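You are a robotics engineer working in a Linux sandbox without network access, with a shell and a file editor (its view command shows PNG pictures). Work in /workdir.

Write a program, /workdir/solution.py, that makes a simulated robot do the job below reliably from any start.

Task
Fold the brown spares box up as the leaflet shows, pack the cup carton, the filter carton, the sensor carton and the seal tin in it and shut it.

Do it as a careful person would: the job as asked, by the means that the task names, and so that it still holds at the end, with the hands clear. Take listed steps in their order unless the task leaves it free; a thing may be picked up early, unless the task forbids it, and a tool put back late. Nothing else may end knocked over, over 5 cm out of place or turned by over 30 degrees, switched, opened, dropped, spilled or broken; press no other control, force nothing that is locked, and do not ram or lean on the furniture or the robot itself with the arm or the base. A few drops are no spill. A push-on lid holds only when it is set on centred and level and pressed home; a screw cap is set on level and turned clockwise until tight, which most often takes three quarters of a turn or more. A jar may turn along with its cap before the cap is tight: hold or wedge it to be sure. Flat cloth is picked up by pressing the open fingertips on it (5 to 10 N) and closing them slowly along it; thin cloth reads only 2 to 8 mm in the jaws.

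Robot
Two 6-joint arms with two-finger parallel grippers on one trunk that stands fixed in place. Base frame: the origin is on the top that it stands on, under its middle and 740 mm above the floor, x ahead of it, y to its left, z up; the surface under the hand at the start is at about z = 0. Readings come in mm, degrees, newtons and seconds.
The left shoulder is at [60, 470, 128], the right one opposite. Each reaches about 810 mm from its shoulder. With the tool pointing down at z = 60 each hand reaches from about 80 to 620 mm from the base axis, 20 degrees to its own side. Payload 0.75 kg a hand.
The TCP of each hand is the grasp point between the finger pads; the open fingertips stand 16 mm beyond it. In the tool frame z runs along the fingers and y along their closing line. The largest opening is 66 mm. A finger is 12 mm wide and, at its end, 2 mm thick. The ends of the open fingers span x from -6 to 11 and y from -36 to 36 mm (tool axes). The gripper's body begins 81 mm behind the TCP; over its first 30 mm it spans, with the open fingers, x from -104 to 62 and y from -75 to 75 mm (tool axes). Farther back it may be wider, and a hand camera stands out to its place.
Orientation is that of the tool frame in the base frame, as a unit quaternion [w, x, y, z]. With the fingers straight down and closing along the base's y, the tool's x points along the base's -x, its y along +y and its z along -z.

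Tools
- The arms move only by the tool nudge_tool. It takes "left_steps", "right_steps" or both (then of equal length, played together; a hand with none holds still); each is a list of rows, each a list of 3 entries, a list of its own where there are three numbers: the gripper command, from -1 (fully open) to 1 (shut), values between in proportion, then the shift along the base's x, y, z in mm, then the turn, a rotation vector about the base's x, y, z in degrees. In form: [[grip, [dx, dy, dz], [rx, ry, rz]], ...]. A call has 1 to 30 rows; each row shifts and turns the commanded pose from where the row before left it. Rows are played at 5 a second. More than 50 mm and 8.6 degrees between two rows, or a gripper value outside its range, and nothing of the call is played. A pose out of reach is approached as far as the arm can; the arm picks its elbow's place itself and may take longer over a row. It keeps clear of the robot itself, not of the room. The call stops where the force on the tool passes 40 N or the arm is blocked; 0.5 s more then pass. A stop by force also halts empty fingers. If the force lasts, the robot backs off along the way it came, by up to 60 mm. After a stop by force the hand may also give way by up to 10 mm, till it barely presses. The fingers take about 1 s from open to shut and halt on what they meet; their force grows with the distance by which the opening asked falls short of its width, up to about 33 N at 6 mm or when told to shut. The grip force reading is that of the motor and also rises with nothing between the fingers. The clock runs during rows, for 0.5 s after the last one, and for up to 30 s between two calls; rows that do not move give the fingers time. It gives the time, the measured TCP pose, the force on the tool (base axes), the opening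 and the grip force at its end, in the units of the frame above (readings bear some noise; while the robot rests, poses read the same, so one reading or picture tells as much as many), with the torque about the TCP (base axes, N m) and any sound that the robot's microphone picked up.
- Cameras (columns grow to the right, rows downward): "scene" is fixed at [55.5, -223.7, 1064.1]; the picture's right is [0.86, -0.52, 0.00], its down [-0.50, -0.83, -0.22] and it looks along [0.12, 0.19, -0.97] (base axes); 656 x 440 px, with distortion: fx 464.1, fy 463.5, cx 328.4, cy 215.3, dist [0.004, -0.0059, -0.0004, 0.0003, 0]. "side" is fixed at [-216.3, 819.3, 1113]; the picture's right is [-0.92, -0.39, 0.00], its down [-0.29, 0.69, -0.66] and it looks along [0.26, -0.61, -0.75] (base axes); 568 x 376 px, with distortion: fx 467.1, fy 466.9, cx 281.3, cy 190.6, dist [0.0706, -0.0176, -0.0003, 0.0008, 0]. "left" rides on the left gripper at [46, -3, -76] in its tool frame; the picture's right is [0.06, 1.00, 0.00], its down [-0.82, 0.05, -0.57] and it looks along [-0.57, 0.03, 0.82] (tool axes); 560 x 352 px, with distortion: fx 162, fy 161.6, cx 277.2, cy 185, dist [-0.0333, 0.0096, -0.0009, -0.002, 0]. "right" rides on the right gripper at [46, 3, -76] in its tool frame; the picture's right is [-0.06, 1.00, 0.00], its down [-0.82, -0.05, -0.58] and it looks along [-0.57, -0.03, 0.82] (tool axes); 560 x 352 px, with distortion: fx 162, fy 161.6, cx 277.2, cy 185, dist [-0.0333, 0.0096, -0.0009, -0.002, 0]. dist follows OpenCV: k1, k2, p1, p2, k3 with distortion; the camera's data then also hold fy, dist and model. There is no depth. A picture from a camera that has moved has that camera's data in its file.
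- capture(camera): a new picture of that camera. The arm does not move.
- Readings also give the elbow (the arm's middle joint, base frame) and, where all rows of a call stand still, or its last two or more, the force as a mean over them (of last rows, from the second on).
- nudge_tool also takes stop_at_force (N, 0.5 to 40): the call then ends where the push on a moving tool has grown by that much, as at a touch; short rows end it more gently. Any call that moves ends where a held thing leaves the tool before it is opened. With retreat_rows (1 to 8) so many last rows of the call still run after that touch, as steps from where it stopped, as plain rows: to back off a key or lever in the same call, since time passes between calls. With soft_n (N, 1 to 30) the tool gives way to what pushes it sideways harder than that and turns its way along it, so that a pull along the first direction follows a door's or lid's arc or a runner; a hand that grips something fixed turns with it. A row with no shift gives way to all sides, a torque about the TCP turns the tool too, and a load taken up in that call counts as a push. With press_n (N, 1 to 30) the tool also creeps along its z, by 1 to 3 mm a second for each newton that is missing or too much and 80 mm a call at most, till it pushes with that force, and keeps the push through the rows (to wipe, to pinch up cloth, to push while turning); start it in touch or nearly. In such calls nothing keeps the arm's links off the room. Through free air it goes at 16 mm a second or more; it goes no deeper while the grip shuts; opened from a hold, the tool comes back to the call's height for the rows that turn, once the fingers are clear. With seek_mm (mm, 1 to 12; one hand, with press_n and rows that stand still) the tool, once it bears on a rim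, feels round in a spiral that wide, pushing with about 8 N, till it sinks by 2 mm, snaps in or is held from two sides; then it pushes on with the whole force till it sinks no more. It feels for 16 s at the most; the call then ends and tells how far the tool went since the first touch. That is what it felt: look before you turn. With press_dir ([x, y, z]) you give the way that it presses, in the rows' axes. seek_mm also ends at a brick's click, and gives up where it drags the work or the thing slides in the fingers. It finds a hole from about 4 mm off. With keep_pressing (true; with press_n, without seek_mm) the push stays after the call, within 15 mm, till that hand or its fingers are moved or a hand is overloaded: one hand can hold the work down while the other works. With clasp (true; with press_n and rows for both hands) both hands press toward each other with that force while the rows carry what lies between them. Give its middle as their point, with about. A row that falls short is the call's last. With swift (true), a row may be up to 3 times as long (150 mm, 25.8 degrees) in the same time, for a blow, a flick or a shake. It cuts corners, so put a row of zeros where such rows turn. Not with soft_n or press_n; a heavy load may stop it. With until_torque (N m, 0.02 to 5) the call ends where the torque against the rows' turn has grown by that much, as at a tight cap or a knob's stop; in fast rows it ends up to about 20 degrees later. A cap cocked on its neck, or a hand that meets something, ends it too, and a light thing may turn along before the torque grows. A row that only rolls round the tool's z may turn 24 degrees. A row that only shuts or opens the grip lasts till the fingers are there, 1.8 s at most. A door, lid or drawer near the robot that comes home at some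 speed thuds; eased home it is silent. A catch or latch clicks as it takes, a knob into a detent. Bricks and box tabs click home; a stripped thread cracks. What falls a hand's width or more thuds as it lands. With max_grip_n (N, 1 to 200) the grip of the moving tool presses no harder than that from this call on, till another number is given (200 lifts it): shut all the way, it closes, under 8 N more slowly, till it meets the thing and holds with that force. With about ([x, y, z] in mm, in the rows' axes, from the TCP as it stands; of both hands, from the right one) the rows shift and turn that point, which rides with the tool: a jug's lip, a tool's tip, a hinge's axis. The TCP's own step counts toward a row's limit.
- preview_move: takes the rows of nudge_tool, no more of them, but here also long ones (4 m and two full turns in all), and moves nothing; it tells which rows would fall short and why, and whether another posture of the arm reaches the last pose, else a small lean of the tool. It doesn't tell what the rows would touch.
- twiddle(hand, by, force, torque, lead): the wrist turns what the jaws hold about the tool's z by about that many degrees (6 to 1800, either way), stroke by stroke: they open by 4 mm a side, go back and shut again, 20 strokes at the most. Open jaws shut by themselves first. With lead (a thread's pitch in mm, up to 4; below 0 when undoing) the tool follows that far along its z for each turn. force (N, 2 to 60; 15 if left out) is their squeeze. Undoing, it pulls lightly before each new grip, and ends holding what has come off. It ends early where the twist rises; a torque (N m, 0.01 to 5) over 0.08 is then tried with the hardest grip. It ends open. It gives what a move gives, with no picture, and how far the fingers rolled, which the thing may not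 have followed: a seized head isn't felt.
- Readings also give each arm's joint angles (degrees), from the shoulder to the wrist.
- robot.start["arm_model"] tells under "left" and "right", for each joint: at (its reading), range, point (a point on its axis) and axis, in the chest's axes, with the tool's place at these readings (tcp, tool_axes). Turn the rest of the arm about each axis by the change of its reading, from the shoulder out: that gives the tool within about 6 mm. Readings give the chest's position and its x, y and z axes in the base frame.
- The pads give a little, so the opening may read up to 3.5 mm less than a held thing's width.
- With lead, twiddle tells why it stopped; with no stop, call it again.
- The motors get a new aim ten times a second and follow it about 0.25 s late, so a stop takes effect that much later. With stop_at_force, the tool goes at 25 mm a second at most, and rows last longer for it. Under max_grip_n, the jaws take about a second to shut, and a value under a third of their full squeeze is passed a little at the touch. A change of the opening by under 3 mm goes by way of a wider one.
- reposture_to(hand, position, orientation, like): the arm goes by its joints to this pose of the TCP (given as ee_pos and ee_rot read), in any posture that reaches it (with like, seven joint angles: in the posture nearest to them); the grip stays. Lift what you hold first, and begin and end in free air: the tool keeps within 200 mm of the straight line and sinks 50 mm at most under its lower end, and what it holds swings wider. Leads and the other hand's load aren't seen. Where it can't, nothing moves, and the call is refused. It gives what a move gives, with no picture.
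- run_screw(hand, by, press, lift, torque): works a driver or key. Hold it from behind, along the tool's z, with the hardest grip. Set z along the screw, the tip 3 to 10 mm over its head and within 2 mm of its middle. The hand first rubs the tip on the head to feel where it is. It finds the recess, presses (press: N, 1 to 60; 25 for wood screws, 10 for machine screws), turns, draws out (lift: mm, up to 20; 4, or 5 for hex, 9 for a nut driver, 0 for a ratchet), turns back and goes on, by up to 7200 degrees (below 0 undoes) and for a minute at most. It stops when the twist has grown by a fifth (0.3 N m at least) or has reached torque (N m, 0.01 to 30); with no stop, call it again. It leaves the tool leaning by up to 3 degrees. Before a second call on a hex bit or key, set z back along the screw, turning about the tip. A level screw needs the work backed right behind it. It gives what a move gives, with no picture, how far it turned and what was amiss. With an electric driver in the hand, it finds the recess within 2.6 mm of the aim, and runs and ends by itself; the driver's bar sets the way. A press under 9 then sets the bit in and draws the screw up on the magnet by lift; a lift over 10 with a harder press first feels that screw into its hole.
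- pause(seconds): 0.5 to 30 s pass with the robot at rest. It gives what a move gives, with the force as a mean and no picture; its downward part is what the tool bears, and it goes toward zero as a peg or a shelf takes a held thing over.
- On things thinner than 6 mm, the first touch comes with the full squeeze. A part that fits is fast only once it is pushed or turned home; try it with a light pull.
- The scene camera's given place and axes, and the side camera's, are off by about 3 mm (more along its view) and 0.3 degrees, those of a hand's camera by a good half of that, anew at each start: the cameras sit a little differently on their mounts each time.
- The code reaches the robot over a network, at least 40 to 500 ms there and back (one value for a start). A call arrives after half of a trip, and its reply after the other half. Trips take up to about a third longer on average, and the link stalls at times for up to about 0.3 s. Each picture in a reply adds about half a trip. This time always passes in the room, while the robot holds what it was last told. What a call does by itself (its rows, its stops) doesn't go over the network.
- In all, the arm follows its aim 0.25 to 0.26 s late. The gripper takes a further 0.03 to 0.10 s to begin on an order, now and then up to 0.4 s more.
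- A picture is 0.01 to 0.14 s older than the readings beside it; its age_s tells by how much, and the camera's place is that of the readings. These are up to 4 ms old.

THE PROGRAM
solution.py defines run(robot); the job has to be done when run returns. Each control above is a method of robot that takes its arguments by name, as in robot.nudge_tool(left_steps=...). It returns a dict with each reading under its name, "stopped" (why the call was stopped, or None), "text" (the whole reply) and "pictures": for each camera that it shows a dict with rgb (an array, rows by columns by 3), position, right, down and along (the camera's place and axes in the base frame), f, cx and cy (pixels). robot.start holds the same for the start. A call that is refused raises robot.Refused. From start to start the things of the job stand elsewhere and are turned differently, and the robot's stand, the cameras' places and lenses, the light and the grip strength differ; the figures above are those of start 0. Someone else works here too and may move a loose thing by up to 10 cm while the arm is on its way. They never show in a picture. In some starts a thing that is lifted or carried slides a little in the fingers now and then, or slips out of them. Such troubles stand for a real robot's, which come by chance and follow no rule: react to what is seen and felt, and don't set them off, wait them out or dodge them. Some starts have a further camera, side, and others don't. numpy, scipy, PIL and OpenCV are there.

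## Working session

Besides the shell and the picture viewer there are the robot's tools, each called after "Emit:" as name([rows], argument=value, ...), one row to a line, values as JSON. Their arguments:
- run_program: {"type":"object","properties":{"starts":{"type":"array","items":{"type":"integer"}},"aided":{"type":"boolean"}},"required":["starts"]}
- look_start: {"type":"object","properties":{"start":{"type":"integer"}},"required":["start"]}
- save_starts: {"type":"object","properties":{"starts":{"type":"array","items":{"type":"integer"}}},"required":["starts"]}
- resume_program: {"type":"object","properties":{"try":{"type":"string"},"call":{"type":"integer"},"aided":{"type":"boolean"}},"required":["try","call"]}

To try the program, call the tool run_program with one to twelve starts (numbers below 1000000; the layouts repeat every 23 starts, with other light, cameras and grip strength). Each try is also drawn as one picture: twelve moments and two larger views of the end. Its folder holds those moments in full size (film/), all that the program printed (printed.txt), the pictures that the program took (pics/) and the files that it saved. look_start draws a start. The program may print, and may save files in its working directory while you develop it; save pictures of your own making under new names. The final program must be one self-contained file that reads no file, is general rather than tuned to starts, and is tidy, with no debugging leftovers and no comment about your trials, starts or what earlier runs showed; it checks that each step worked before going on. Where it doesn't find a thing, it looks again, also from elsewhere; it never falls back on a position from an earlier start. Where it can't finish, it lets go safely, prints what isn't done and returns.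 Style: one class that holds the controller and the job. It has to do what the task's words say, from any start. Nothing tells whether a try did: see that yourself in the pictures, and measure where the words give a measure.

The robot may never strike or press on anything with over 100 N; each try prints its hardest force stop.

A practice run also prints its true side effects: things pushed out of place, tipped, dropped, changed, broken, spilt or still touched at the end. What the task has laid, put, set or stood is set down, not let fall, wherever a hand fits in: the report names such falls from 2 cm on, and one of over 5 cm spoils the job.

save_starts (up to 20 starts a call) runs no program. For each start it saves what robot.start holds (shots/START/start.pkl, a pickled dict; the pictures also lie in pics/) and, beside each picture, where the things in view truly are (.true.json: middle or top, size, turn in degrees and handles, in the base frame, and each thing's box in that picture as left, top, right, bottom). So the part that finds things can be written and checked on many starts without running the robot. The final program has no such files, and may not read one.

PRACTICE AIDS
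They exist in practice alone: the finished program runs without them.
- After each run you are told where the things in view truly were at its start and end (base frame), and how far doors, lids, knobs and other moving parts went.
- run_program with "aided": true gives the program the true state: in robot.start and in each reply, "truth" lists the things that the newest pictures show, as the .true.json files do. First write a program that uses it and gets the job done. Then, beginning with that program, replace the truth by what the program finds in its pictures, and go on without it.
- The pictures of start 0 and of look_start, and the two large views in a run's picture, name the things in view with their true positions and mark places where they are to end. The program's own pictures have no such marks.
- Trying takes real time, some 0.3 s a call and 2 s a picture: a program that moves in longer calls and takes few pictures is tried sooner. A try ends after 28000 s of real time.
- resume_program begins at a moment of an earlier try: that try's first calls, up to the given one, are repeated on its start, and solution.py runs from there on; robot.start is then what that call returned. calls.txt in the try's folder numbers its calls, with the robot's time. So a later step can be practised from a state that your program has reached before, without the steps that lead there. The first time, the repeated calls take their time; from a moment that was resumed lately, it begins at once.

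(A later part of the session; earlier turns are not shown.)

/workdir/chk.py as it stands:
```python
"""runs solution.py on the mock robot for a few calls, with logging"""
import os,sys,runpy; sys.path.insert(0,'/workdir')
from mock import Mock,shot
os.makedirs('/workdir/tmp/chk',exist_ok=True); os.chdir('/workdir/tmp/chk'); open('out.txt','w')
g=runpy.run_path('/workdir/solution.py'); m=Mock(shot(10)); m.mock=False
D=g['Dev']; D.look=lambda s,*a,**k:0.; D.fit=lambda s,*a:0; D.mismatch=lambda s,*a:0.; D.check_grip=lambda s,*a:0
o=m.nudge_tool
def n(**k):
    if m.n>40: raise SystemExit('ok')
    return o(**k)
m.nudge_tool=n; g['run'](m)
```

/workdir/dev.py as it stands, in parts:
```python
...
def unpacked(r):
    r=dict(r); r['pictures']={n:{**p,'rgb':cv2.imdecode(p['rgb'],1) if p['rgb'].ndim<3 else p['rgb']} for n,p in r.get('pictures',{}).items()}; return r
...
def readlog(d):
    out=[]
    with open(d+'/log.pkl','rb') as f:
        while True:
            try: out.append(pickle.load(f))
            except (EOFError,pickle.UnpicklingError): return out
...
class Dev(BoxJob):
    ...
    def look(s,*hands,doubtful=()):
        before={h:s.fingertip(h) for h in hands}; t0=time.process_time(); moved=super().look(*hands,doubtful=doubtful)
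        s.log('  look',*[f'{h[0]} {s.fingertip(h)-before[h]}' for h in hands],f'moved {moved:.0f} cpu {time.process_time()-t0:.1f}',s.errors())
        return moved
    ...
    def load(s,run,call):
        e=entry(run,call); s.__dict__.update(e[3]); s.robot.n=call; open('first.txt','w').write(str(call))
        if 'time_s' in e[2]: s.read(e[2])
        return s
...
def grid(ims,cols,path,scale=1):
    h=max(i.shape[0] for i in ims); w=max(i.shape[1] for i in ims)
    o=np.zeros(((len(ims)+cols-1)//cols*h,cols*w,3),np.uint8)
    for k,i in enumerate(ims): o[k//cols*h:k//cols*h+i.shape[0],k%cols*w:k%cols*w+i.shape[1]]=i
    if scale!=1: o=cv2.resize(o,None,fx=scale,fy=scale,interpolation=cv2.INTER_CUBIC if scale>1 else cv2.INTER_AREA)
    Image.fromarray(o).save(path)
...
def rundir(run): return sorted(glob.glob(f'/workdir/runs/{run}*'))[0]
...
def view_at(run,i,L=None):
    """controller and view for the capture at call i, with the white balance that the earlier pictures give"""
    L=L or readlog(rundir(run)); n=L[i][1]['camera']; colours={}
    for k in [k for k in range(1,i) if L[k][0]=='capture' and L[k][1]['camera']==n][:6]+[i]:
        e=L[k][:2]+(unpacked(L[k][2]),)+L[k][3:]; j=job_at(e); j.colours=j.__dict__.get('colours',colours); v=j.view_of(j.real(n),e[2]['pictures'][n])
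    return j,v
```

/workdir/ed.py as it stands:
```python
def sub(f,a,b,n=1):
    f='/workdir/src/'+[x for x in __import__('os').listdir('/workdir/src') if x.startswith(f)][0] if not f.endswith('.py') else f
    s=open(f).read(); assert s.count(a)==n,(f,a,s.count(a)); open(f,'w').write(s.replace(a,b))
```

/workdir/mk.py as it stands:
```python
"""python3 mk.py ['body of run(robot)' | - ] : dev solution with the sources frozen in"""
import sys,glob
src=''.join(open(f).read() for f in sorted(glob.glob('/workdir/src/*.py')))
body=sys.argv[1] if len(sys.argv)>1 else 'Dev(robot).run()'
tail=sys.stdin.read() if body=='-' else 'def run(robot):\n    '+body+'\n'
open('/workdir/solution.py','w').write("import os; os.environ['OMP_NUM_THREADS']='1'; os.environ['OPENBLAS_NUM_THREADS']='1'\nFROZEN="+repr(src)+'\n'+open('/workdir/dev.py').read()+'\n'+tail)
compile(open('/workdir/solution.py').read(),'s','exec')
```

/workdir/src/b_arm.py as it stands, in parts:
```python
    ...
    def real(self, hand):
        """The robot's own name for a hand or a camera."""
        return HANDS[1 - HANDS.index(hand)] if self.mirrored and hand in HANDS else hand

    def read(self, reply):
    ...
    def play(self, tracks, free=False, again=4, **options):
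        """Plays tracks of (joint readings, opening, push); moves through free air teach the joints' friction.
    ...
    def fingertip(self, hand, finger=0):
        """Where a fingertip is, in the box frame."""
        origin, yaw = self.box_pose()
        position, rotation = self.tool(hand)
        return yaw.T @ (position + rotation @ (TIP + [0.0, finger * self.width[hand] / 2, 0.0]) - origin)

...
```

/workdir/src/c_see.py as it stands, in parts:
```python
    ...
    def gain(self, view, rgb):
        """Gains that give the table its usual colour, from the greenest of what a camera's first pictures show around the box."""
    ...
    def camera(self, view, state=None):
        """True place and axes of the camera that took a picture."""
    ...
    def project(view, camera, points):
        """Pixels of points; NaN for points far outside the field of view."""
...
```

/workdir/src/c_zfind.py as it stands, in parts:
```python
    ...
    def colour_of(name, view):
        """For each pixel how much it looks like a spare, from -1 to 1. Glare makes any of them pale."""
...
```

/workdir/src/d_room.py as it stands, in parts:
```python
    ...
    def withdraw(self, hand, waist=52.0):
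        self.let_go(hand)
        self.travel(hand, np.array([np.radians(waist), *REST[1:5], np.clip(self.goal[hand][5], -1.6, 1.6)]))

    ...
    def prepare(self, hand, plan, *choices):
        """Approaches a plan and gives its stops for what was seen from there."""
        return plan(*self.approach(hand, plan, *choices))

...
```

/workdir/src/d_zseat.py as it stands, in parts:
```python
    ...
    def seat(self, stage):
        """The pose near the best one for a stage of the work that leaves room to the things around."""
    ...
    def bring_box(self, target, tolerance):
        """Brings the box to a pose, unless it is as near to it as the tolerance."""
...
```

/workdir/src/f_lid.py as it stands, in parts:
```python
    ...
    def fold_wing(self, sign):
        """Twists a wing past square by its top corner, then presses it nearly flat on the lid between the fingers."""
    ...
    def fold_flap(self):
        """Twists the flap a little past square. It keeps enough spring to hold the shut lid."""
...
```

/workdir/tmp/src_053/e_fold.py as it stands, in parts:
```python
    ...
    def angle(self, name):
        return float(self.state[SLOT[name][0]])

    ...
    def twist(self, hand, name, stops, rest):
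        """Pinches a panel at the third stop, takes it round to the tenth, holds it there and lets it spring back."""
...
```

```bash
cd /workdir; sed -n 20,150p dev.py; grep -h "look for" runs/05[89]_*/out.txt | grep " right " | awk '{print $4,$5,$7}' | awk '{k=$1; v=$3; if (v<0.55) c[k]++; n[k]++} END {for (k in n) print k, n[k], c[k]}'
```

```text
def unpacked(r):
    r=dict(r); r['pictures']={n:{**p,'rgb':cv2.imdecode(p['rgb'],1) if p['rgb'].ndim<3 else p['rgb']} for n,p in r.get('pictures',{}).items()}; return r
class Rec:
    def __init__(s,robot):
        s.robot=robot; s.start=robot.start; s.Refused=robot.Refused; s.f=open('log.pkl','wb'); s.n=0; s.last=robot.start; s.job=None; s.time=robot.start.get('time_s',0)
        s.keep=getattr(robot,'mock',0) is not True
        pickle.dump(('start',{},packed(robot.start),None,[]),s.f)
    def __getattr__(s,n):
        def f(**k):
            r=getattr(s.robot,n)(**k); s.n+=1; s.last=r
            if 'time_s' in r: s.time=r['time_s']
            if r.get('stopped') and s.job: s.job.log('STOP',r['stopped'][:110],where()[:3])
            if s.keep: pickle.dump((n,k,packed(r),s.job.snap() if s.job else None,where()),s.f); s.f.flush()
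            return r
        return f
def readlog(d):
    out=[]
    with open(d+'/log.pkl','rb') as f:
        while True:
            try: out.append(pickle.load(f))
            except (EOFError,pickle.UnpicklingError): return out
def truth_of(r,mirrored=False):
    T={t['name']:t for t in r.get('truth',[])}; out={}
    for k,n in TN.items():
        if mirrored: k=k.translate(str.maketrans('+-','-+'))
        if 'brown spares box '+n in T: out[k]=T['brown spares box '+n]['now']
    if 'brown spares box' in T:
        b=T['brown spares box']; out['box']=[b['centre'][0],b['centre'][1],b['yaw'],b['tilt'],b['centre'][2]]
        if mirrored: out['box'][1]*=-1; out['box'][2]=(360-b['yaw'])%360-180
    return out
def short(k): return k.replace('front ear','fe').replace('back ear','be').replace('side','s').replace('wing','w')
class Dev(BoxJob):
    def __init__(s,robot,record=True):
        s.out=open('out.txt','a') if record else sys.stdout
        super().__init__(Rec(robot) if record else robot)
        s.first=0; s.last_step=99
        if record: s.robot.job=s; open('src.txt','w').write(SRC)
    def log(s,*a): print(f'[{getattr(s.robot,"n",0)}]',*a,file=s.out,flush=True)
    def snap(s): return {k:v for k,v in s.__dict__.items() if k not in ('robot','out','edges','first','last_step') and not callable(v)}
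    def truth(s): return truth_of(s.robot.last,s.mirrored)
    def errors(s):
        t=s.truth(); b=t.pop('box',None)
        return (f"dbox {s.state[SLOT['box']]-b[:3]} " if b else '')+' '.join(f'{short(k)} {s.angle(k):.0f}/{v:.0f}' for k,v in t.items() if abs(v-s.angle(k))>3.5)
    def steps(s): return list(super().steps())[s.first:s.last_step]
    def attempt(s,stage,step,arguments,creases):
        i=[x[2:4] for x in BoxJob.steps(s)].index((step,arguments))
        pickle.dump((s.robot.n,s.snap()),open(f'ck_{i}.pkl','wb')); s.index=i
        s.log('STEP',i,step.__name__,*arguments,'t',round(s.robot.time),'box',s.state[SLOT['box']])
        super().attempt(stage,step,arguments,creases)
        t=s.truth()
        if creases and t: s.log('  done',' '.join(f'{short(k)} {s.angle(k):.0f}/{t.get(k,np.nan):.0f}' for k in creases))
    def look(s,*hands,doubtful=()):
        before={h:s.fingertip(h) for h in hands}; t0=time.process_time(); moved=super().look(*hands,doubtful=doubtful)
        s.log('  look',*[f'{h[0]} {s.fingertip(h)-before[h]}' for h in hands],f'moved {moved:.0f} cpu {time.process_time()-t0:.1f}',s.errors())
        return moved
    def resume(s,run,step,last=99):
        n,d=pickle.load(open(glob.glob(f'/workdir/runs/{run}*/ck_{step}.pkl')[0],'rb')); s.__dict__.update(d); s.robot.n=n; s.first=step; s.last_step=last; s.index=step-1
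        open('first.txt','w').write(str(n)); s.begin=lambda:None; return s
    def load(s,run,call):
        e=entry(run,call); s.__dict__.update(e[3]); s.robot.n=call; open('first.txt','w').write(str(call))
        if 'time_s' in e[2]: s.read(e[2])
        return s
    def run(s):
        try: super().run()
        except Exception: s.log('CRASH',traceback.format_exc()); print('crash')
        s.log('END t',round(s.robot.time),s.errors())
    def st(s,h,f=0,tag=''):
        t=s.truth(); b=t.pop('box',None); o=s.__dict__.setdefault('_told',{})
        ch=' '.join(f"{short(k)}={v:.0f}" for k,v in t.items() if abs(v-o.get(k,0))>1.4); o.update({k:v for k,v in t.items() if abs(v-o.get(k,0))>1.4})
        s.log(tag,h[0],'tip',s.fingertip(h,f),'F',s.force[h].round(),'w',s.width[h],'box',b and [int(x) for x in b[:4]],ch)
    def draw(s,view,state=None):
        im=view['rgb'].clip(0,255).astype(np.uint8).copy()
        e=s.seen_edges(view,s.state if state is None else state)
        for p,b in zip(e['pixels'],e['behind']):
            if b>.99: im[int(round(p[1])),int(round(p[0]))]=(0,0,255)
        return im
def grid(ims,cols,path,scale=1):
    h=max(i.shape[0] for i in ims); w=max(i.shape[1] for i in ims)
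    o=np.zeros(((len(ims)+cols-1)//cols*h,cols*w,3),np.uint8)
    for k,i in enumerate(ims): o[k//cols*h:k//cols*h+i.shape[0],k%cols*w:k%cols*w+i.shape[1]]=i
    if scale!=1: o=cv2.resize(o,None,fx=scale,fy=scale,interpolation=cv2.INTER_CUBIC if scale>1 else cv2.INTER_AREA)
    Image.fromarray(o).save(path)
class Fake:
    def __init__(s,start): s.start=start; s.last=start; s.n=0
def shot(n): return pickle.load(open(f'/workdir/shots/{n}/start.pkl','rb'))
def lastrun(k=1): return sorted(glob.glob('/workdir/runs/*'))[-k]
def rundir(run): return sorted(glob.glob(f'/workdir/runs/{run}*'))[0]
Z=np.zeros(3); A=np.array
def hull_points(opening):
    secs=[(16,-2.6,9.4,0,2),(8,-6,11.5,0,4.5),(0,-9,14,.5,7.5),(-20,-17,17,2,16),(-40,-28,27,4,26),(-75,-28,27,5,27)]
    P=[]
    for z in np.arange(16,-76,-4.):
        c=[np.interp(-z,[-s[0] for s in secs],[s[k] for s in secs]) for k in range(1,5)]
        for x in np.linspace(c[0],c[1],5):
            for y in (c[2],(c[2]+c[3])/2,c[3]): P+=[(x,opening/2+y,z),(x,-opening/2-y,z)]
    n=len(P)
    for lo,hi in (((-40,-75,-105),(35,75,-75)),((40,-12,-95),(62,12,-73)),((-120,-25,-148),(-40,25,-100)),((-38,-38,-230),(38,38,-105))):
        P+=[(x,y,z) for x in np.linspace(lo[0],hi[0],6) for y in np.linspace(lo[1],hi[1],11) for z in np.linspace(lo[2],hi[2],4)]
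    return np.array(P),n
def panel_gaps(j,pts,state=None):
    out={}
    for name,(sh,R) in j.frames(state,local=True).items():
        l=(pts-sh)@R; c=j.outline(name); s=np.roll(c,-1,0)-c; n=unit(np.stack([s[:,1],-s[:,0]],1))
        d=np.maximum(((l[:,None,:2]-c)*n).sum(2).max(1),0); e=np.maximum(np.abs(l[:,2]-1.5)-1.5,0); out[name]=np.hypot(d,e)
    return out
def first_of(d): return int(open(d+'/first.txt').read()) if os.path.exists(d+'/first.txt') else 0
def entry(run,call):
    d=rundir(run); e=readlog(d)[call-first_of(d)]; return e[:2]+(unpacked(e[2]),)+e[3:]
def job_at(e,start=None):
    """a controller as it was just after the call of this log entry"""
    j=Dev.__new__(Dev); j.out=sys.stdout; j.robot=Fake(e[2]); j.edges=j.edge_points(); j.clicks=0; j.__dict__.update(copy.deepcopy(e[3]))
    if 'left_ee_pos' in e[2]: j.read(e[2])
    return j
def view_at(run,i,L=None):
    """controller and view for the capture at call i, with the white balance that the earlier pictures give"""
    L=L or readlog(rundir(run)); n=L[i][1]['camera']; colours={}
    for k in [k for k in range(1,i) if L[k][0]=='capture' and L[k][1]['camera']==n][:6]+[i]:
        e=L[k][:2]+(unpacked(L[k][2]),)+L[k][3:]; j=job_at(e); j.colours=j.__dict__.get('colours',colours); v=j.view_of(j.real(n),e[2]['pictures'][n])
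    return j,v
sensor 49 1
cup 57 
seal 48 
filter 74 27
```

```bash
cd /workdir; for d in runs/05[89]_*; do echo ${d: -7} $(grep "look for filter carton right" $d/out.txt | grep "(54.0, 34.0, 20.0)" | awk '{print $1 $7}' | tr '\n' ' '); done
```

```text
tart161 [416]0.95 [430]0.9
tart162 [466]0.92 [481]0.92
tart163 [441]0.88 [455]0.86
tart164 [413]0.93 [427]0.84
tart165 [418]0.18 [425]0.93 [439]0.79
tart166 [409]0.94 [423]0.89
tart167 [457]0.94 [472]0.95
tart168 [455]0.85 [469]0.77
tart169 [425]0.89 [439]0.81
tart170 [436]0.91 [450]0.88
tart171 [391]0.95 [405]0.91
tart172 [438]0.9 [452]0.82
tart173 [419]0.06 [426]0.26 [433]0.2 [440]0.07 [447]0.06 [463]0.32 [470]0.11 [477]0.06 [484]0.23 [491]0.08 [508]0.41 [522]0.41
tart174 [405]0.94 [419]0.92
tart175 [437]0.94 [451]0.87
tart176 [429]0.93 [444]0.91
tart177 [411]0.95 [426]0.92
tart178 [450]0.88 [464]0.84
tart179 [412]0.9 [426]0.83
tart180 [412]0.94 [426]0.85
tart181 [418]0.93 [432]0.82
tart182 [418]0.76 [432]0.62
tart183 [450]0.6 [453]0.96 [467]0.93
tart184 [439]0.89 [453]0.79
```

```bash
cd /workdir; cat > tmp/fc.py <<'E'
from dev import *
ims=[]
for run,call in (('059_start173',419),('059_start173',522),('059_start182',418),('059_start182',432),('058_start165',418),('059_start183',450),('059_start174',405),('058_start168',455)):
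    L=readlog(rundir(run)); j,v=view_at(run,call,L)
    e=L[call]; raw=unpacked(e[2])['pictures'][e[1]['camera']]['rgb']
    if j.mirrored: raw=raw[:,::-1]
    # truth
    T={t['name']:t for t in e[2].get('truth',[])}
    t=T.get('filter carton')
    c=np.array(t['centre'] if 'centre' in t else t['top'],float)
    if j.mirrored: c[1]*=-1
    c[2]=c[2]+10
    p=j.project(v,j.camera(v),c[None])[0]; x,y=int(p[0]),int(p[1])
    sl=(slice(y-4,y+5),slice(x-4,x+5))
    print(run,call,'raw',np.median(raw[sl].reshape(-1,3),0),'bal',np.median(v['rgb'][sl].reshape(-1,3),0).round(),'l,r,g',*[np.median(v[k][sl]).round(3) for k in ('light','red','green')],'gain',np.round(j.gain(v,v['rgb']),2))
    a=np.clip(v['rgb'],0,255).astype(np.uint8); ev=(j.colour_of('filter carton',v)*127+128).astype(np.uint8)
    def crop(i): 
        i=np.pad(i,((70,70),(90,90),(0,0))); return i[y:y+140,x:x+180]
    ims+= [crop(raw),crop(a),crop(np.dstack([ev]*3))]
grid(ims,6,'tmp/fc.png',1.3)
E
python3 -c "import sys; sys.path.insert(0,'.'); exec(open('tmp/fc.py').read())"
```

```text
059_start173 419 raw [250. 242. 225.] bal [164. 168. 149.] l,r,g 160.241 -0.017 0.111 gain [0.7 0.7 0.7]
059_start173 522 raw [213. 198. 179.] bal [142. 139. 121.] l,r,g 134.139 0.015 0.123 gain [0.7 0.7 0.7]
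059_start182 418 raw [179. 174. 162.] bal [143. 144. 134.] l,r,g 140.218 0.005 0.062 gain [0.8 0.8 0.8]
059_start182 432 raw [174. 161. 146.] bal [138. 134. 124.] l,r,g 131.661 0.036 0.08 gain [0.8 0.8 0.8]
058_start165 418 raw [225. 211. 187.] bal [200. 196. 181.] l,r,g 192.397 0.019 0.071 gain [0.9 0.9 1. ]
059_start183 450 raw [145. 129. 122.] bal [163. 154. 148.] l,r,g 154.963 0.051 0.039 gain [1.1 1.2 1.2]
059_start174 405 raw [164. 152. 138.] bal [161. 153. 145.] l,r,g 153.046 0.046 0.044 gain [1.  1.  1.1]
058_start168 455 raw [171. 160. 145.] bal [145. 137. 129.] l,r,g 136.541 0.039 0.048 gain [1.  1.  1.1]
```

View /workdir/tmp/fc.png

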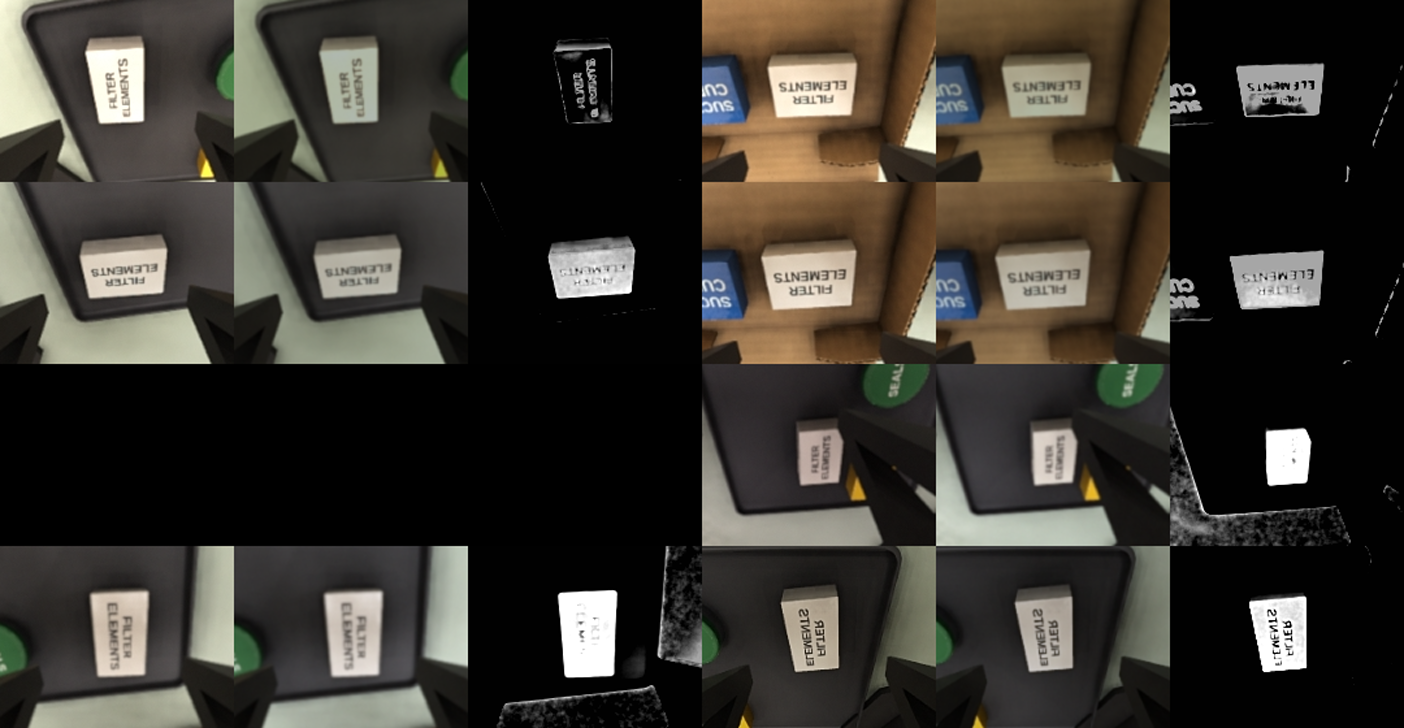

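```bash
cd /workdir; cat > tmp/wb.py <<'E'
from dev import *
def est(colours):
    colours = colours[colours.mean(1) > 0.7 * np.percentile(colours.mean(1), 95)]
    order = np.argsort(colours[:, 0] / colours[:, 1])
    return TABLE / np.median(colours[order[len(order) // 20:len(order) // 4]], 0)
np.set_printoptions(precision=3,suppress=True)
for d in sorted(glob.glob('runs/05[89]_*')):
    n,s=pickle.load(open(d+'/ck_14.pkl','rb'))
    out=[]
    for name,c in s['colours'].items():
        cl=c.max(1)>247
        if cl.mean()>0.05:
            a,b=est(c),est(c[~cl]); out.append(f'{name} n{len(c)} clip {cl.mean():.2f} {a} -> {b} ratio {(b/a)/(b/a)[1]}')
    for o in out: print(d[-3:],o)
E
python3 -c "import sys; sys.path.insert(0,'.'); exec(open('tmp/wb.py').read())"; python3 - <<'E'
import sys; sys.path.insert(0,'/workdir')
from dev import *
for run,a,b in (('059_start176',0,0),):
    L=readlog(rundir('059_start180'))
    for i in range(330,356):
        e=L[i]
        if 'left_contact_force' in e[2]: print(i,e[0],e[4][:2],np.round(e[2]['left_contact_force']),np.round(e[2]['right_contact_force']),list(e[3]['holding']),e[3]['mirrored'])
E
```

```text
163 side n2741 clip 0.38 [0.714 0.728 0.709] -> [0.769 0.795 0.79 ] ratio [0.987 1.    1.021]
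163 right n2388 clip 0.64 [0.715 0.723 0.662] -> [0.8   0.773 0.732] ratio [1.046 1.    1.033]
163 left n2613 clip 0.09 [0.827 0.844 0.825] -> [0.834 0.851 0.834] ratio [1.001 1.    1.003]
169 right n1520 clip 0.10 [0.799 0.807 0.815] -> [0.818 0.825 0.841] ratio [1.002 1.    1.009]
173 right n1537 clip 0.48 [0.687 0.722 0.691] -> [0.767 0.808 0.848] ratio [0.997 1.    1.096]
176 right n1588 clip 0.12 [0.841 0.786 0.787] -> [0.856 0.798 0.802] ratio [1.004 1.    1.004]
180 right n2045 clip 0.06 [0.835 0.833 0.812] -> [0.842 0.841 0.817] ratio [0.998 1.    0.997]
331 reposture_to [('fold_wing', 27), ('prepare', 2)] [ 1. -2.  0.] [-4.  4. -1.] ['right'] True
332 nudge_tool [('fold_wing', 27), ('prepare', 2)] [ 2. -1. -1.] [-4. -7. -8.] ['right'] True
333 nudge_tool [('fold_wing', 27), ('prepare', 2)] [ 0. -0.  0.] [3. 1. 4.] ['right'] True
335 pause [('fold_wing', 27), ('prepare', 2)] [ 0. -1. -1.] [2. 0. 4.] ['right'] True
337 nudge_tool [('fold_wing', 27), ('twist', 2)] [-0. -0.  0.] [14.  6. -1.] ['right'] True
338 nudge_tool [('fold_wing', 27), ('twist', 3)] [ 0. -1.  0.] [ 8.  4. -0.] ['right'] True
339 nudge_tool [('fold_wing', 27), ('twist', 5)] [-0. -1. -0.] [ 8. 10.  2.] ['right'] True
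340 nudge_tool [('fold_wing', 27), ('twist', 5)] [-1.  0.  2.] [6. 9. 1.] ['right'] True
341 pause [('fold_wing', 27), ('twist', 6)] [-2.  0.  2.] [ 7.  7. -0.] ['right'] True
342 nudge_tool [('fold_wing', 27), ('twist', 8)] [-0. -1.  1.] [-1.  0. -6.] ['right'] True
343 nudge_tool [('fold_wing', 28), ('prepare', 2)] [-0. -1.  0.] [12.  3. -3.] ['right'] True
345 pause [('fold_wing', 28), ('prepare', 2)] [-0. -1.  0.] [12.  2. -3.] ['right'] True
347 nudge_tool [('fold_wing', 29), ('move', 4)] [-0.  0.  0.] [ 2. -1.  4.] ['right'] True
348 nudge_tool [('fold_wing', 30), ('move', 4)] [-0.  0. -0.] [-4. -3.  0.] ['right'] True
349 pause [('fold_wing', 31), ('wait', 1)] [ 0. -0. -0.] [-4. -2.  0.] ['right'] True
350 nudge_tool [('fold_wing', 32), ('move', 4)] [1. 1. 1.] [-1.  0. -7.] ['right'] True
353 pause [('fold_wing', 34), ('look', 4)] [ 0.  0. -0.] [-1.  1. -6.] ['right'] True
355 nudge_tool [('bring_box', 5), ('draw_box', 6)] [-1. -0. -0.] [8. 9. 7.] ['right'] True
```

```bash
cd /workdir; cat > tmp/e.py <<'E'
from ed import sub
sub('b_', '''                return self.play(rest, False, again - 1, **options) if len(entries) > 1 else None
''', '''                rest = {hand: rest[hand] for hand in HANDS if len(entries) > 1 or f"({self.real(hand)} hand)" not in reply["stopped"]}
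                return self.play(rest, False, again - 1, **options)
''')
sub('d_r', '''        if spots and not (helper in self.holding and room > 8.0 and cdist([self.fingertip(helper)[:2]], spots).min() < 12.0):
''', '''        holding = helper in self.holding and self.force[helper][2] > 9.0
        if spots and not (holding and room > 8.0 and cdist([self.fingertip(helper)[:2]], spots).min() < 12.0):
''')
sub('f_', '''        self.look("left", doubtful=[name])
        if self.angle(name) < 89.0:
''', '''        if self.look("left", doubtful=[name]) > 12.0 or self.angle(name) < 89.0:
''')
sub('f_', '''        spots = [(u, v) for u in (-30.0, 0.0, 30.0) for v in (0.0, 25.0)]
''', '''        spots = self.floor_spots(0.0, 25.0)
''')
sub('f_', '''        spots = list(product((0.0,) if self.packed else (-30.0, 0.0, 30.0), (-20.0, 10.0)))
        self.twist("left", "flap", self.prepare("left", plan, list(product((1, -1), (40, 25, -25, -40))), spots), 61.0)
''', '''        self.twist("left", "flap", self.prepare("left", plan, list(product((1, -1), (40, 25, -25, -40))), self.floor_spots(-20.0, 10.0)), 61.0)
''')
sub('f_', '''LEANS, list(product((-30.0, 0.0, 30.0), (-20.0, -42.0))),
                             [{"back": 90.0, "lid": self.angle("lid") + 8.0}])
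''', '''LEANS, self.floor_spots(-20.0, -42.0), [{"back": 90.0, "lid": self.angle("lid") + 8.0}])
''')
sub('f_', '''    def raise_back(self):
''', '''    def floor_spots(self, *rows):
        """Spots of the floor, at these y, on which a hand may hold the box down: once there are spares, only between them."""
        return list(product((0.0,) if self.packed else (-30.0, 0.0, 30.0), rows))

    def raise_back(self):
''')
sub('f_', '''        if self.angle("flap") < 48.0:
            self.fold_flap()
        self.withdraw("left")
''', '''        for sign in "-+":
            if self.tries and self.angle("lid") < 60.0 and (self.tries == 2 or self.angle("wing" + sign) < 89.0):
                self.fold_wing(sign)
        self.bring_box(self.seat("lid"), 17.0)
        if self.angle("flap") < 48.0:
            self.fold_flap()
        self.withdraw("left")
''')
sub('c_s', '''seen[seen.mean(1) > 70.0]''', '''seen[(seen.mean(1) > 70.0) & (seen.max(1) < 248.0)]''')
E
python3 -c "import sys; sys.path.insert(0,'.'); exec(open('tmp/e.py').read())"; python3 - <<'E'
import sys; sys.path.insert(0,'/workdir')
from dev import *
for run in ('059_start174','059_start175','059_start177'):
    L=readlog(rundir(run)); o=[]
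    for i in range(1,len(L)):
        e=L[i]
        if e[0]=='pause' and e[3]['holding'] and 'left_contact_force' in e[2]:
            for h in e[3]['holding']:
                r=OTHER[h] if e[3]['mirrored'] else h
                o.append(int(e[2][r+'_contact_force'][2]))
    print(run,o)
E
sed -n 124,176p runs/059_start180/out.txt | cut -c1-170
```

```text
059_start174 [19, 20, 20, 22, 21, 20, 21, 22, 22, 23, 21, 22, 22, 23, 22, 23, 18, 16, 15, 15, 22, 23, 23, 23, 22, 23, 23, 23, 24, 23, 24, 25, 26, 23, 24, 24]
059_start175 [17, 18, 19, 20, 20, 20, 20, 21, 21, 21, 21, 20, 21, 20, 21, 21, 20, 19, 19, 19, 20, 19, 19, 23, 23, 22, 28, 28, 24, 23, 24, 30, 29, 25, 24, 24]
059_start177 [19, 21, 21, 22, 22, 22, 22, 23, 24, 22, 22, 21, 22, 23, 22, 23, 18, 19, 16, 18, 19, 18, 18, 22, 21, 22, 24, 23, 20, 21, 21, 23, 22, 19, 20, 20]
[463] STEP 18 shut t 1017 box [192.8  -3.3   3.8]
[464] choose right 20.0 (-1, 0) None
[468]   look r [ 0.2  2.3 -1.6] moved 1 cpu 0.6 dbox [-0.1  0.1 -0.1] be- 78/83 be+ 77/86
[471]   look moved 1 cpu 0.6 dbox [-0.2  0.9 -0.2] be- 78/83 be+ 77/86
[471] choose left 20.0 (-1, 0) None
[476]   look l [-0.7 -3.4  0.5] moved 1 cpu 0.5 dbox [ 0.2  0.4 -0.1] 
[478] STOP stopped in row 3 (right hand): the force on the tool passed its limit at 40 N (the readings are from after the [('shut', 26), ('move', 4)]
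[478] TROUBLE stopped in row 3 (right hand): the force on the tool passed its limit at 40 N (the readings are from after the stop); the commanded pose is now the measured
[490]   look moved 9 cpu 1.0 dbox [3.4 1.8 0.7] be+ 77/86 w+ 85/79
[492]   look for cup carton scene 0.84 230 21 (56.0, 38.0, 22.0)
[492]   look for cup carton scene 0.65 234 21 (56.0, 22.0, 38.0)
[492]   look for cup carton scene 0.67 235 22 (38.0, 22.0, 56.0)
[492]   look for filter carton scene 0.88 156 18 (54.0, 34.0, 20.0)
[492]   look for filter carton scene 0.61 159 18 (54.0, 20.0, 34.0)
[492]   look for filter carton scene 0.53 161 12 (34.0, 20.0, 54.0)
[492]   look for sensor carton scene 0.82 235 -28 (52.0, 32.0, 20.0)
[492]   look for sensor carton scene 0.6 238 -20 (52.0, 20.0, 32.0)
[492]   look for sensor carton scene 0.62 253 -26 (32.0, 20.0, 52.0)
[492]   look for seal tin scene 0.84 161 -32 (42.0, 42.0, 19.0)
[492]   look for seal tin scene 0.76 164 -33 (42.0, 19.0, 42.0)
[492]   look for seal tin scene 0.76 164 -33 (42.0, 19.0, 42.0)
[493] choose right 20.0 (-1, 0) None
[497]   look r [ 3.1  1.8 -0.5] moved 1 cpu 0.5 dbox [2.2 1.1 0.5] be- 78/86 be+ 77/86 w+ 85/79
[500]   look moved 1 cpu 0.6 dbox [2.8 1.9 0.6] be- 78/86 be+ 77/86
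[500] choose left 20.0 (-1, 0) None
[504]   look l [ 1.8  0.2 -0.1] moved 1 cpu 0.5 dbox [2.1 1.2 0.5] w+ 85/79
[506] STOP stopped in row 4 (right hand): the force on the tool passed its limit at 40 N (the readings are from after the [('shut', 26), ('move', 4)]
[506] TROUBLE stopped in row 4 (right hand): the force on the tool passed its limit at 40 N (the readings are from after the stop); the commanded pose is now the measured
[518]   look moved 12 cpu 1.0 dbox [2.3 1.5 0.1] be+ 77/86 w+ 85/76
[520]   look for cup carton scene 0.85 239 13 (56.0, 38.0, 22.0)
[520]   look for cup carton scene 0.65 243 13 (56.0, 22.0, 38.0)
[520]   look for cup carton scene 0.65 243 13 (38.0, 22.0, 56.0)
[520]   look for filter carton scene 0.87 163 13 (54.0, 34.0, 20.0)
[520]   look for filter carton scene 0.62 166 13 (54.0, 20.0, 34.0)
[520]   look for filter carton scene 0.61 170 14 (34.0, 20.0, 54.0)
[520]   look for sensor carton scene 0.8 243 -38 (52.0, 32.0, 20.0)
[520]   look for sensor carton scene 0.59 245 -45 (52.0, 20.0, 32.0)
[520]   look for sensor carton scene 0.62 236 -36 (32.0, 20.0, 52.0)
[520]   look for seal tin scene 0.84 167 -37 (42.0, 42.0, 19.0)
[520]   look for seal tin scene 0.76 171 -39 (42.0, 19.0, 42.0)
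[520]   look for seal tin scene 0.76 171 -39 (42.0, 19.0, 42.0)
[521] choose right 20.0 (1,) None
[525]   look r [ 0.3 -2.2 -1.5] moved 1 cpu 0.5 dbox [1.3 1.9 0. ] be- 78/86 be+ 77/86
[534]   look r [-0.7  1.8  1.4] moved 3 cpu 0.5 dbox [ 1.7  1.  -0.2] be- 78/86 be+ 77/86
[535] choose right 20.0 (-1, 0) None
[539]   look r [2.4 0.8 0.5] moved 1 cpu 0.5 dbox [ 1.2  1.3 -0.4] be- 78/86 be+ 77/86 w+ 84/76
[542]   look moved 1 cpu 0.6 dbox [ 2.2  1.9 -0.5] be- 78/86 be+ 77/86
[542] choose left 20.0 (-1, 0) None
[546]   look l [ 1.8 -1.2 -0. ] moved 1 cpu 0.5 dbox [ 1.6  1.5 -0.4] w+ 84/76
[548] STOP stopped in row 3 (right hand): the force on the tool passed its limit at 40 N (the readings are from after the [('shut', 26), ('move', 4)]
[548] TROUBLE stopped in row 3 (right hand): the force on the tool passed its limit at 40 N (the readings are from after the stop); the commanded pose is now the measured
[560]   look moved 14 cpu 0.8 dbox [2.4 1.4 0.5] lid 25/28 be+ 77/86 w+ 84/75
[562]   look for cup carton scene 0.83 238 16 (56.0, 38.0, 22.0)
```

```bash
cd /workdir; python3 mk.py "Dev(robot).resume('059_start180', 18).run()"; python3 chk.py; python3 mock.py 3 2>&1 | tail -3; python3 mk.py "Dev(robot).resume('059_start180', 18).run()"
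```

```text
Stopped, because the right hand has no room for its work. Not done: shut the lid.
3 calls 390 time 1013 cpu 56
```

Emit:
resume_program(try="059_start180", call=463, aided=true)

```text
start 180: the program ran to its end; ended at 1211 s after 99 calls; force stops 1, the hardest at 40 N; side effects: none; picture: runs/060_start180/film.png
truly, at the start (base frame, mm): brown spares box middle [146.0, -144.0, 2.0], turned -165.0 degrees; cup carton middle [134.0, 312.0, 15.0], turned -42.0 degrees; brown spares box inside top [146.0, -146.0, 3.0], turned -165.0 degrees; filter carton middle [195.0, 250.0, 14.0], turned -51.0 degrees; sensor carton middle [72.0, 254.0, 14.0], turned -49.0 degrees; seal tin middle [132.0, 190.0, 14.0], turned -46.0 degrees; brown spares box lid flap middle [217.0, -407.0, 2.0], turned to 0.0 degrees (shut 90.0, open 0.0); brown spares box left lid wing middle [301.0, -298.0, 2.0], turned to 0.0 degrees (shut 90.0, open 0.0); brown spares box lid middle [194.0, -324.0, 2.0], turned to 0.0 degrees (shut 90.0, open 0.0); brown spares box left back ear middle [287.0, -205.0, 2.0], turned to 0.0 degrees (shut 90.0, open 0.0); spares tray middle [132.0, 252.0, 6.0], turned -46.0 degrees; brown spares box back wall middle [171.0, -237.0, 2.0], turned to -0.0 degrees (shut 90.0, open 0.0); brown spares box right lid wing middle [89.0, -355.0, 2.0], turned to 0.0 degrees (shut 90.0, open 0.0); brown spares box left side middle [262.0, -113.0, 2.0], turned to 0.0 degrees (shut 90.0, open 0.0); brown spares box right back ear middle [54.0, -267.0, 2.0], turned to 0.0 degrees (shut 90.0, open 0.0)
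truly, at the end (base frame, mm): spares tray middle [132.0, 252.0, 6.0], turned -46.0 degrees; brown spares box wall top middle [199.0, 89.0, 50.0], turned to 80.7 degrees (shut 90.0, open 0.0); brown spares box front wall middle [199.0, 92.0, 26.0], turned to 89.5 degrees (shut 90.0, open 0.0); brown spares box inner wall middle [199.0, 85.0, 27.0], turned to 98.4 degrees (shut 90.0, open 0.0); brown spares box lid flap middle [198.0, 81.0, 30.0], turned to 87.1 degrees (shut 90.0, open 0.0); brown spares box left side middle [292.0, 16.0, 26.0], turned to 89.5 degrees (shut 90.0, open 0.0); brown spares box left lid wing middle [286.0, 12.0, 32.0], turned to 93.5 degrees (shut 90.0, open 0.0); brown spares box back wall middle [192.0, -52.0, 26.0], turned to 87.4 degrees (shut 90.0, open 0.0)
truly, parts that move: brown spares box lid flap turns from 90 (shut) to 0 (open) degrees: 0 at the start, -19.3 to 127.8 on the way, 87.1 at the end; brown spares box left lid wing turns from 90 (shut) to 0 (open) degrees: 0 at the start, 0 to 159.8 on the way, 93.5 at the end; brown spares box lid turns from 90 (shut) to 0 (open) degrees: 0 at the start, -0.2 to 92.7 on the way, 92.5 at the end; brown spares box left back ear turns from 90 (shut) to 0 (open) degrees: 0 at the start, -25.2 to 137.9 on the way, 89.5 at the end; brown spares box back wall turns from 90 (shut) to 0 (open) degrees: -0 at the start, -1.6 to 91.3 on the way, 87.4 at the end; brown spares box right lid wing turns from 90 (shut) to 0 (open) degrees: 0 at the start, -0.5 to 166.1 on the way, 97 at the end; brown spares box left side turns from 90 (shut) to 0 (open) degrees: 0 at the start, -0.1 to 145.1 on the way, 89.5 at the end; brown spares box right back ear turns from 90 (shut) to 0 (open) degrees: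 0 at the start, -27.9 to 137.4 on the way, 90 at the end
```

```bash
cd /workdir; grep -v "look for" tmp/mock/3/out.txt | tail -32 | cut -c1-170; echo; grep -v "look for" runs/060_start180/out.txt | cut -c1-150
```

```text
[272] choose right 20.0 (1,) None
[281] choose left 20.0 (-1, 28) [-30.   0.]
[288] CARD left {'flap': (0, [23, -22, -32])} [('fold_wing', 27), ('twist', 5), ('move', 4)]
[291] CARD left {'flap': (2, [5, -75, -75])} [('fold_wing', 27), ('twist', 8), ('move', 4)]
[292] choose left 20.0 (1, 33) [-30.   0.]
[303] STEP fold_flap t 779 box [183.   0.  13.]
[304] choose right 20.0 (1,) None
[313] choose left 20.0 (1, 40) [30. 10.]
[319] CARD left {'flap': (1, [-21, 3, -28])} [('fold_flap', 13), ('twist', 3), ('move', 4)]
[320] CARD left {'lid': (0, [-21, 20, -28]), 'wing-': (1, [-72, 25, -100]), 'flap': (0, [-21, -11, -28])} [('fold_flap', 13), ('twist', 5), ('move', 4)]
[322] CARD left {'wing-': (1, [-72, 25, -100])} [('fold_flap', 13), ('twist', 8), ('move', 4)]
[323] STEP pack cup carton t 828 box [195.   0.   3.]
[324] choose right 16.0 (0, np.float64(-125.0), -270, -15, 0) None
[336] STEP pack filter carton t 860 box [195.   0.   3.]
[337] choose right 15.0 (1, np.float64(-224.0), -180, 15, 0) None
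[343] CARD right {'wing-': (0, [35, 75, -75])} [('pack', 18), ('carry', 15), ('move', 4)]
[344] CARD right {'wing-': (0, [35, 75, -75])} [('pack', 18), ('carry', 17), ('move', 4)]
[345] CARD right {'wing-': (1, [35, 75, -75])} [('pack', 18), ('carry', 18), ('move', 4)]
[347] STEP pack sensor carton t 885 box [195.   0.   3.]
[348] choose right 20.0 (1, np.float64(-38.0), 0, 0, 0) None
[358] STEP pack seal tin t 910 box [195.   0.   3.]
[359] choose right 20.0 (1, -180, -90, 0, 0) None
[369] STEP shut t 935 box [195.   0.   3.]
[370] choose right 20.0 (-1, 0) None
[372] choose left 20.0 (-1, 0) None
[374] CARD left {'lid': (0, [-28, 45, -40]), 'flap': (0, [-72, 20, -132]), 'wing+': (0, [-88, 10, -100])} [('shut', 28), ('move', 4)]
[375] CARD left {'lid': (0, [-28, 57, -40]), 'flap': (0, [-72, 15, -148]), 'wing+': (0, [-88, 25, -100])} [('shut', 30), ('move', 4)]
[377] choose right 20.0 (1, 0) None
[383] CARD right {'flap': (0, [-21, 3, -28])} [('shut', 41), ('move_both', 6)]
[384] CARD right {'flap': (0, [-24, 13, -32])} [('shut', 41), ('move_both', 6)]
[386] CARD right {'flap': (1, [-21, 11, -28])} [('shut', 43), ('move', 4)]
[398] END t 1013 

[463] STEP 18 shut t 1018 box [192.8  -3.3   3.8]
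[464] choose right 20.0 (-1, 0) None
[468]   look r [ 0.9  2.5 -1.2] moved 1 cpu 0.4 dbox [-0.2  0.1 -0.1] fe- 86/90 fe+ 86/90
[471]   look moved 1 cpu 0.4 dbox [-0.1  1.  -0.2] be- 78/83 be+ 77/86
[471] choose left 20.0 (-1, 0) None
[476]   look l [-1.9 -3.5  1. ] moved 1 cpu 0.3 dbox [-0.8  0.9 -0.5] 
[478] STOP stopped in row 3 (right hand): the force on the tool passed its limit at 40 N (the readings are from after the [('shut', 30), ('move', 4)]
[478] TROUBLE stopped in row 3 (right hand): the force on the tool passed its limit at 40 N (the readings are from after the stop); the commanded pose
[490]   look moved 9 cpu 0.8 dbox [3.4 1.5 0. ] be+ 77/86 w+ 85/79
[492] choose left 20.0 (1, 33) [0. 0.]
[500]   look l [ 1.5  0.7 -0.3] moved 2 cpu 0.2 dbox [3.7 0.8 0.3] be- 78/86 be+ 77/86 w+ 85/79
[502] STOP stopped in row 16 (right hand): the held thing left the tool; the commanded pose is now the measured one [('shut', 19), ('fold_wing', 30), 
[509]   look l [ 3.  -1.   0.8] moved 2 cpu 0.4 dbox [3.3 1.1 0.9] be- 78/85 be+ 77/86
[511] choose right 20.0 (-1, 0) None
[518]   look r [ 4.   0.5 -0.9] moved 2 cpu 0.3 dbox [1.4 0.7 0.5] be- 78/85 be+ 77/86
[521]   look moved 1 cpu 0.4 dbox [1.6 1.8 0.4] be- 78/85 be+ 77/86
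[521] choose left 20.0 (-1, 0) None
[526]   look l [ 1.5 -1.4  0.6] moved 1 cpu 0.3 dbox [1.3 1.1 0.5] 
[529] choose right 20.0 (1, 0) None
[533]   look r [ 2.2  1.2 -0.8] moved 3 cpu 0.2 dbox [1.8 2.6 0.4] 
[551]   look l [2.6 7.3 0.7] r [1.9 5.1 0.6] moved 5 cpu 0.7 lid 86/91
[555]   done back 89/87 lid 86/92 flap 89/87
[562] END t 1211 
```

```bash
cd /workdir; cat mock.py | head -80; cat mockall.sh
```

```text
"""kinematic dry run of the whole job: python3 mock.py START [START...]"""
import os; os.environ['OMP_NUM_THREADS']='1'; os.environ['OPENBLAS_NUM_THREADS']='1'
import sys,copy,runpy; sys.path.insert(0,'/workdir')
from dev import *
class Mock:
    class Refused(Exception): pass
    mock=True
    def __init__(s,start):
        s.start=start; s.r=copy.copy(start); s.pics=start['pictures']; s.t=0; s.n=0; s.r['text']=''; s.r['stopped']=None
        s.p={h:np.array(start[h+'_ee_pos']) for h in HANDS}; s.R={h:Rotation.from_quat(np.roll(start[h+'_ee_rot'],-1)).as_matrix() for h in HANDS}
        s.q={h:np.radians(np.delete(start[h+'_joint angles'],2)) for h in HANDS}
    def out(s):
        for h in HANDS:
            s.q[h]=BoxJob.inverse(h,s.p[h],s.R[h],s.q[h])
            s.r[h+'_ee_pos']=s.p[h].tolist(); s.r[h+'_ee_rot']=np.roll(Rotation.from_matrix(s.R[h]).as_quat(),1).tolist(); s.r[h+'_joint angles']=np.insert(np.degrees(s.q[h]),2,0).tolist()
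        s.n+=1; s.r['time_s']=round(s.t,1); s.r['pictures']={}; return copy.copy(s.r)
    def nudge_tool(s,**k):
        for h in HANDS:
            rows=k.get(h+'_steps',[])
            assert len(rows)<=30
            for g,d,r in rows:
                assert np.linalg.norm(d)<=50 and np.linalg.norm(r)<=8.6 and abs(g)<=1,(g,d,r)
                s.p[h]=s.p[h]+d; s.R[h]=turn(r)@s.R[h]; s.q[h]=BoxJob.inverse(h,s.p[h],s.R[h],s.q[h]); s.r[h+'_grip_width']=33*(1-g)
        s.t+=.7+.2*max(len(k.get(h+'_steps',[])) for h in HANDS); return s.out()
    def reposture_to(s,hand,position,orientation,like):
        s.p[hand]=np.array(position); s.R[hand]=Rotation.from_quat(np.roll(orientation,-1)).as_matrix(); s.q[hand]=np.radians(np.delete(like,2)); s.t+=3; return s.out()
    def pause(s,seconds): s.t+=seconds; return s.out()
    def capture(s,camera):
        s.t+=.4; return {'pictures':{camera:s.pics[camera]},'text':'','stopped':None}
class MockJob(Dev):
    def friction(s,hand,q,way): return np.zeros(6)
    def yielding(s,hand,q,push): return np.zeros(6)
    def look(s,*h,doubtful=()): return 0.
    def check_grip(s,*a): pass
    def bring_box(s,target,tol=17.):
        before=s.state[SLOT['box']].copy(); super().bring_box(target,tol)
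        if os.environ.get('NOISE') and np.abs(before-s.state[SLOT['box']]).max()>0:
            s.rng=getattr(s,'rng',None) or np.random.default_rng(int(os.environ['NOISE'])*100+int(os.getcwd().split('/')[-1]))
            s.state[SLOT['box']]+=unit(s.rng.normal(size=3))*np.array([10,10,4])*min(1,tol/17)
    def enter_slit(s,inner):
        try: return super().enter_slit(inner)
        except Trouble:
            g=np.sign(inner.point[0]); return Stop(np.array([99.*g,95,-1]),turn([0,6*g,0])@inner.rotation,inner.finger,inner.opening,(0,0,-6.))
    def spot_spare(s,name):
        if name not in s.spares: a=[m for m,*_ in s.spares.values()]; s.spares[name]=Spare(np.mean(a,0),0.,SPARES[name])
        return True
    def fit(s,*a): pass
    def mismatch(s,v): return 0.
    def lock_front(s,c): s.clicks=2; super().lock_front(c)
    def attempt(s,stage,step,arguments,creases):
        s.log('STEP',step.__name__,*arguments,'t',round(s.robot.time),'box',s.state[SLOT['box']])
        pickle.dump((s.robot.n,s.snap()),open(f'ck_{[x[2:4] for x in BoxJob.steps(s)].index((step,arguments))}.pkl','wb'))
        try: stage and s.bring_box(s.seat(stage)); step(*arguments)
        except Trouble as t: s.log('TROUBLE',step.__name__,t,traceback.extract_tb(t.__traceback__)[1].line[:80]); s.back_off()
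    def play(s,tracks,free=False,again=4,**k):
        n=max(len(t) for t in tracks.values()); worst=1e9; room=1e9
        for i in range(n):
            c=[(tracks[h][min(i,len(tracks[h])-1)][:2] if h in tracks else (s.goal.get(h,s.joints[h]),s.grip[h])) for h in HANDS]
            b=s.balls('left',*c[0]),s.balls('right',*c[1]); worst=min(worst,s.apart(*b)); room=min(room,*[s.off_room(x) for x,h in zip(b,HANDS) if h in tracks])
        if worst<3 or room<3: s.log('CLOSE arms',round(worst),'room',round(room),list(tracks),where()[:3])
        o,Y=s.box_pose()
        for h,t in tracks.items():
            bad={}
            for q,op,_ in t[::-2]:
                P,n=hull_points(op); P=P[P[:,2]<-24]; p,R=s.tool(h,q); W=p+P@R.T
                g=panel_gaps(s,(W-o)@Y); g['table']=W[:,2]
                for name,d in g.items():
                    if d.min()<2 and d.min()<bad.get(name,(9,))[0]: bad[name]=(round(d.min()),P[d.argmin()].round().astype(int).tolist())
            if bad: s.log('CARD',h,bad,where()[:3])
        return super().play(tracks,free,again,**k)
    def why(s,b):
        i=int(np.argmin([s.off_room((np.repeat(b[0][k:k+1],12,0),np.repeat(b[1][k:k+1],12))) if k%34>9 else 999 for k in range(len(b[1]))])); return i%34,b[0][i].round().tolist(),b[1][i]
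    def choose(s,hand,plans,spots,shapes):
        try: return super().choose(hand,plans,spots,shapes)
        except Trouble:
            H=s.holds(OTHER[hand],spots,shapes) if spots else [(None,s.balls(OTHER[hand],s.joints[OTHER[hand]],s.width[OTHER[hand]]),99)]
            for i,plan in list(plans.items())[:8]:
                w=s.swept(hand,plan)[0]
                if not w:
                    q=UPRIGHT; Q=[]
cd /workdir; (python3 mock.py 0 2 4 6 8 10 12 14 16 18 20 22 > tmp/m0.txt &  python3 mock.py 1 3 5 7 9 11 13 15 17 19 21 > tmp/m1.txt; wait); cat tmp/m0.txt tmp/m1.txt | cut -c1-120 | grep -v ^Stopped | tr '\n' ';'; echo; grep "TROUBLE\|CRASH" tmp/mock/*/out.txt | cut -c10-90
```

```bash
cd /workdir; cat chk.py; echo ---; python3 chk.py; echo "rc $?"; echo ---; grep -c . tmp/mock/3/out.txt; grep "TROUBLE\|CRASH" tmp/mock/3/out.txt; ls -la tmp/mock/3/out.txt; sed -n 80,120p mock.py
```

```text
"""runs solution.py on the mock robot for a few calls, with logging"""
import os,sys,runpy; sys.path.insert(0,'/workdir')
from mock import Mock,shot
os.makedirs('/workdir/tmp/chk',exist_ok=True); os.chdir('/workdir/tmp/chk'); open('out.txt','w')
g=runpy.run_path('/workdir/solution.py'); m=Mock(shot(10)); m.mock=False
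D=g['Dev']; D.look=lambda s,*a,**k:0.; D.fit=lambda s,*a:0; D.mismatch=lambda s,*a:0.; D.check_grip=lambda s,*a:0
o=m.nudge_tool
def n(**k):
    if m.n>40: raise SystemExit('ok')
    return o(**k)
m.nudge_tool=n; g['run'](m)
---
Stopped, because the right hand has no room for its work. Not done: shut the lid.
rc 0
---
106
-rw-r--r-- 1 agent agent 6715 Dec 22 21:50 tmp/mock/3/out.txt
                    q=UPRIGHT; Q=[]
                    for st in plan: q=s.solve(hand,*s.place(*st[:4]),q); Q.append(np.degrees(q))
                    s.log('plan',i,'unreachable',np.min(Q,0).round(),np.max(Q,0).round())
                else:
                    b=tuple(map(np.concatenate,zip(*w))); s.log('plan',i,'room',[round(s.off_room(x)) for x in w],'why',s.why(b),'card',round(s.off_card(w[0],s.frames())),'apart',max([round(min(r,s.apart(b,hb))) for _,hb,r in H],default=None))
            raise
if __name__=='__main__':
    for n in sys.argv[1:]:
        d=f'/workdir/tmp/mock/{n}'; os.makedirs(d,exist_ok=True); os.chdir(d); open('out.txt','w')
        t0=time.time(); m=Mock(shot(int(n))); MockJob(m).run(); print(n,'calls',m.n,'time',round(m.t),'cpu',round(time.time()-t0),flush=True)
```

```bash
cd /workdir; rm -rf tmp/src_061; cp -r src tmp/src_061; python3 mk.py; python3 chk.py
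```

```text
ok
```

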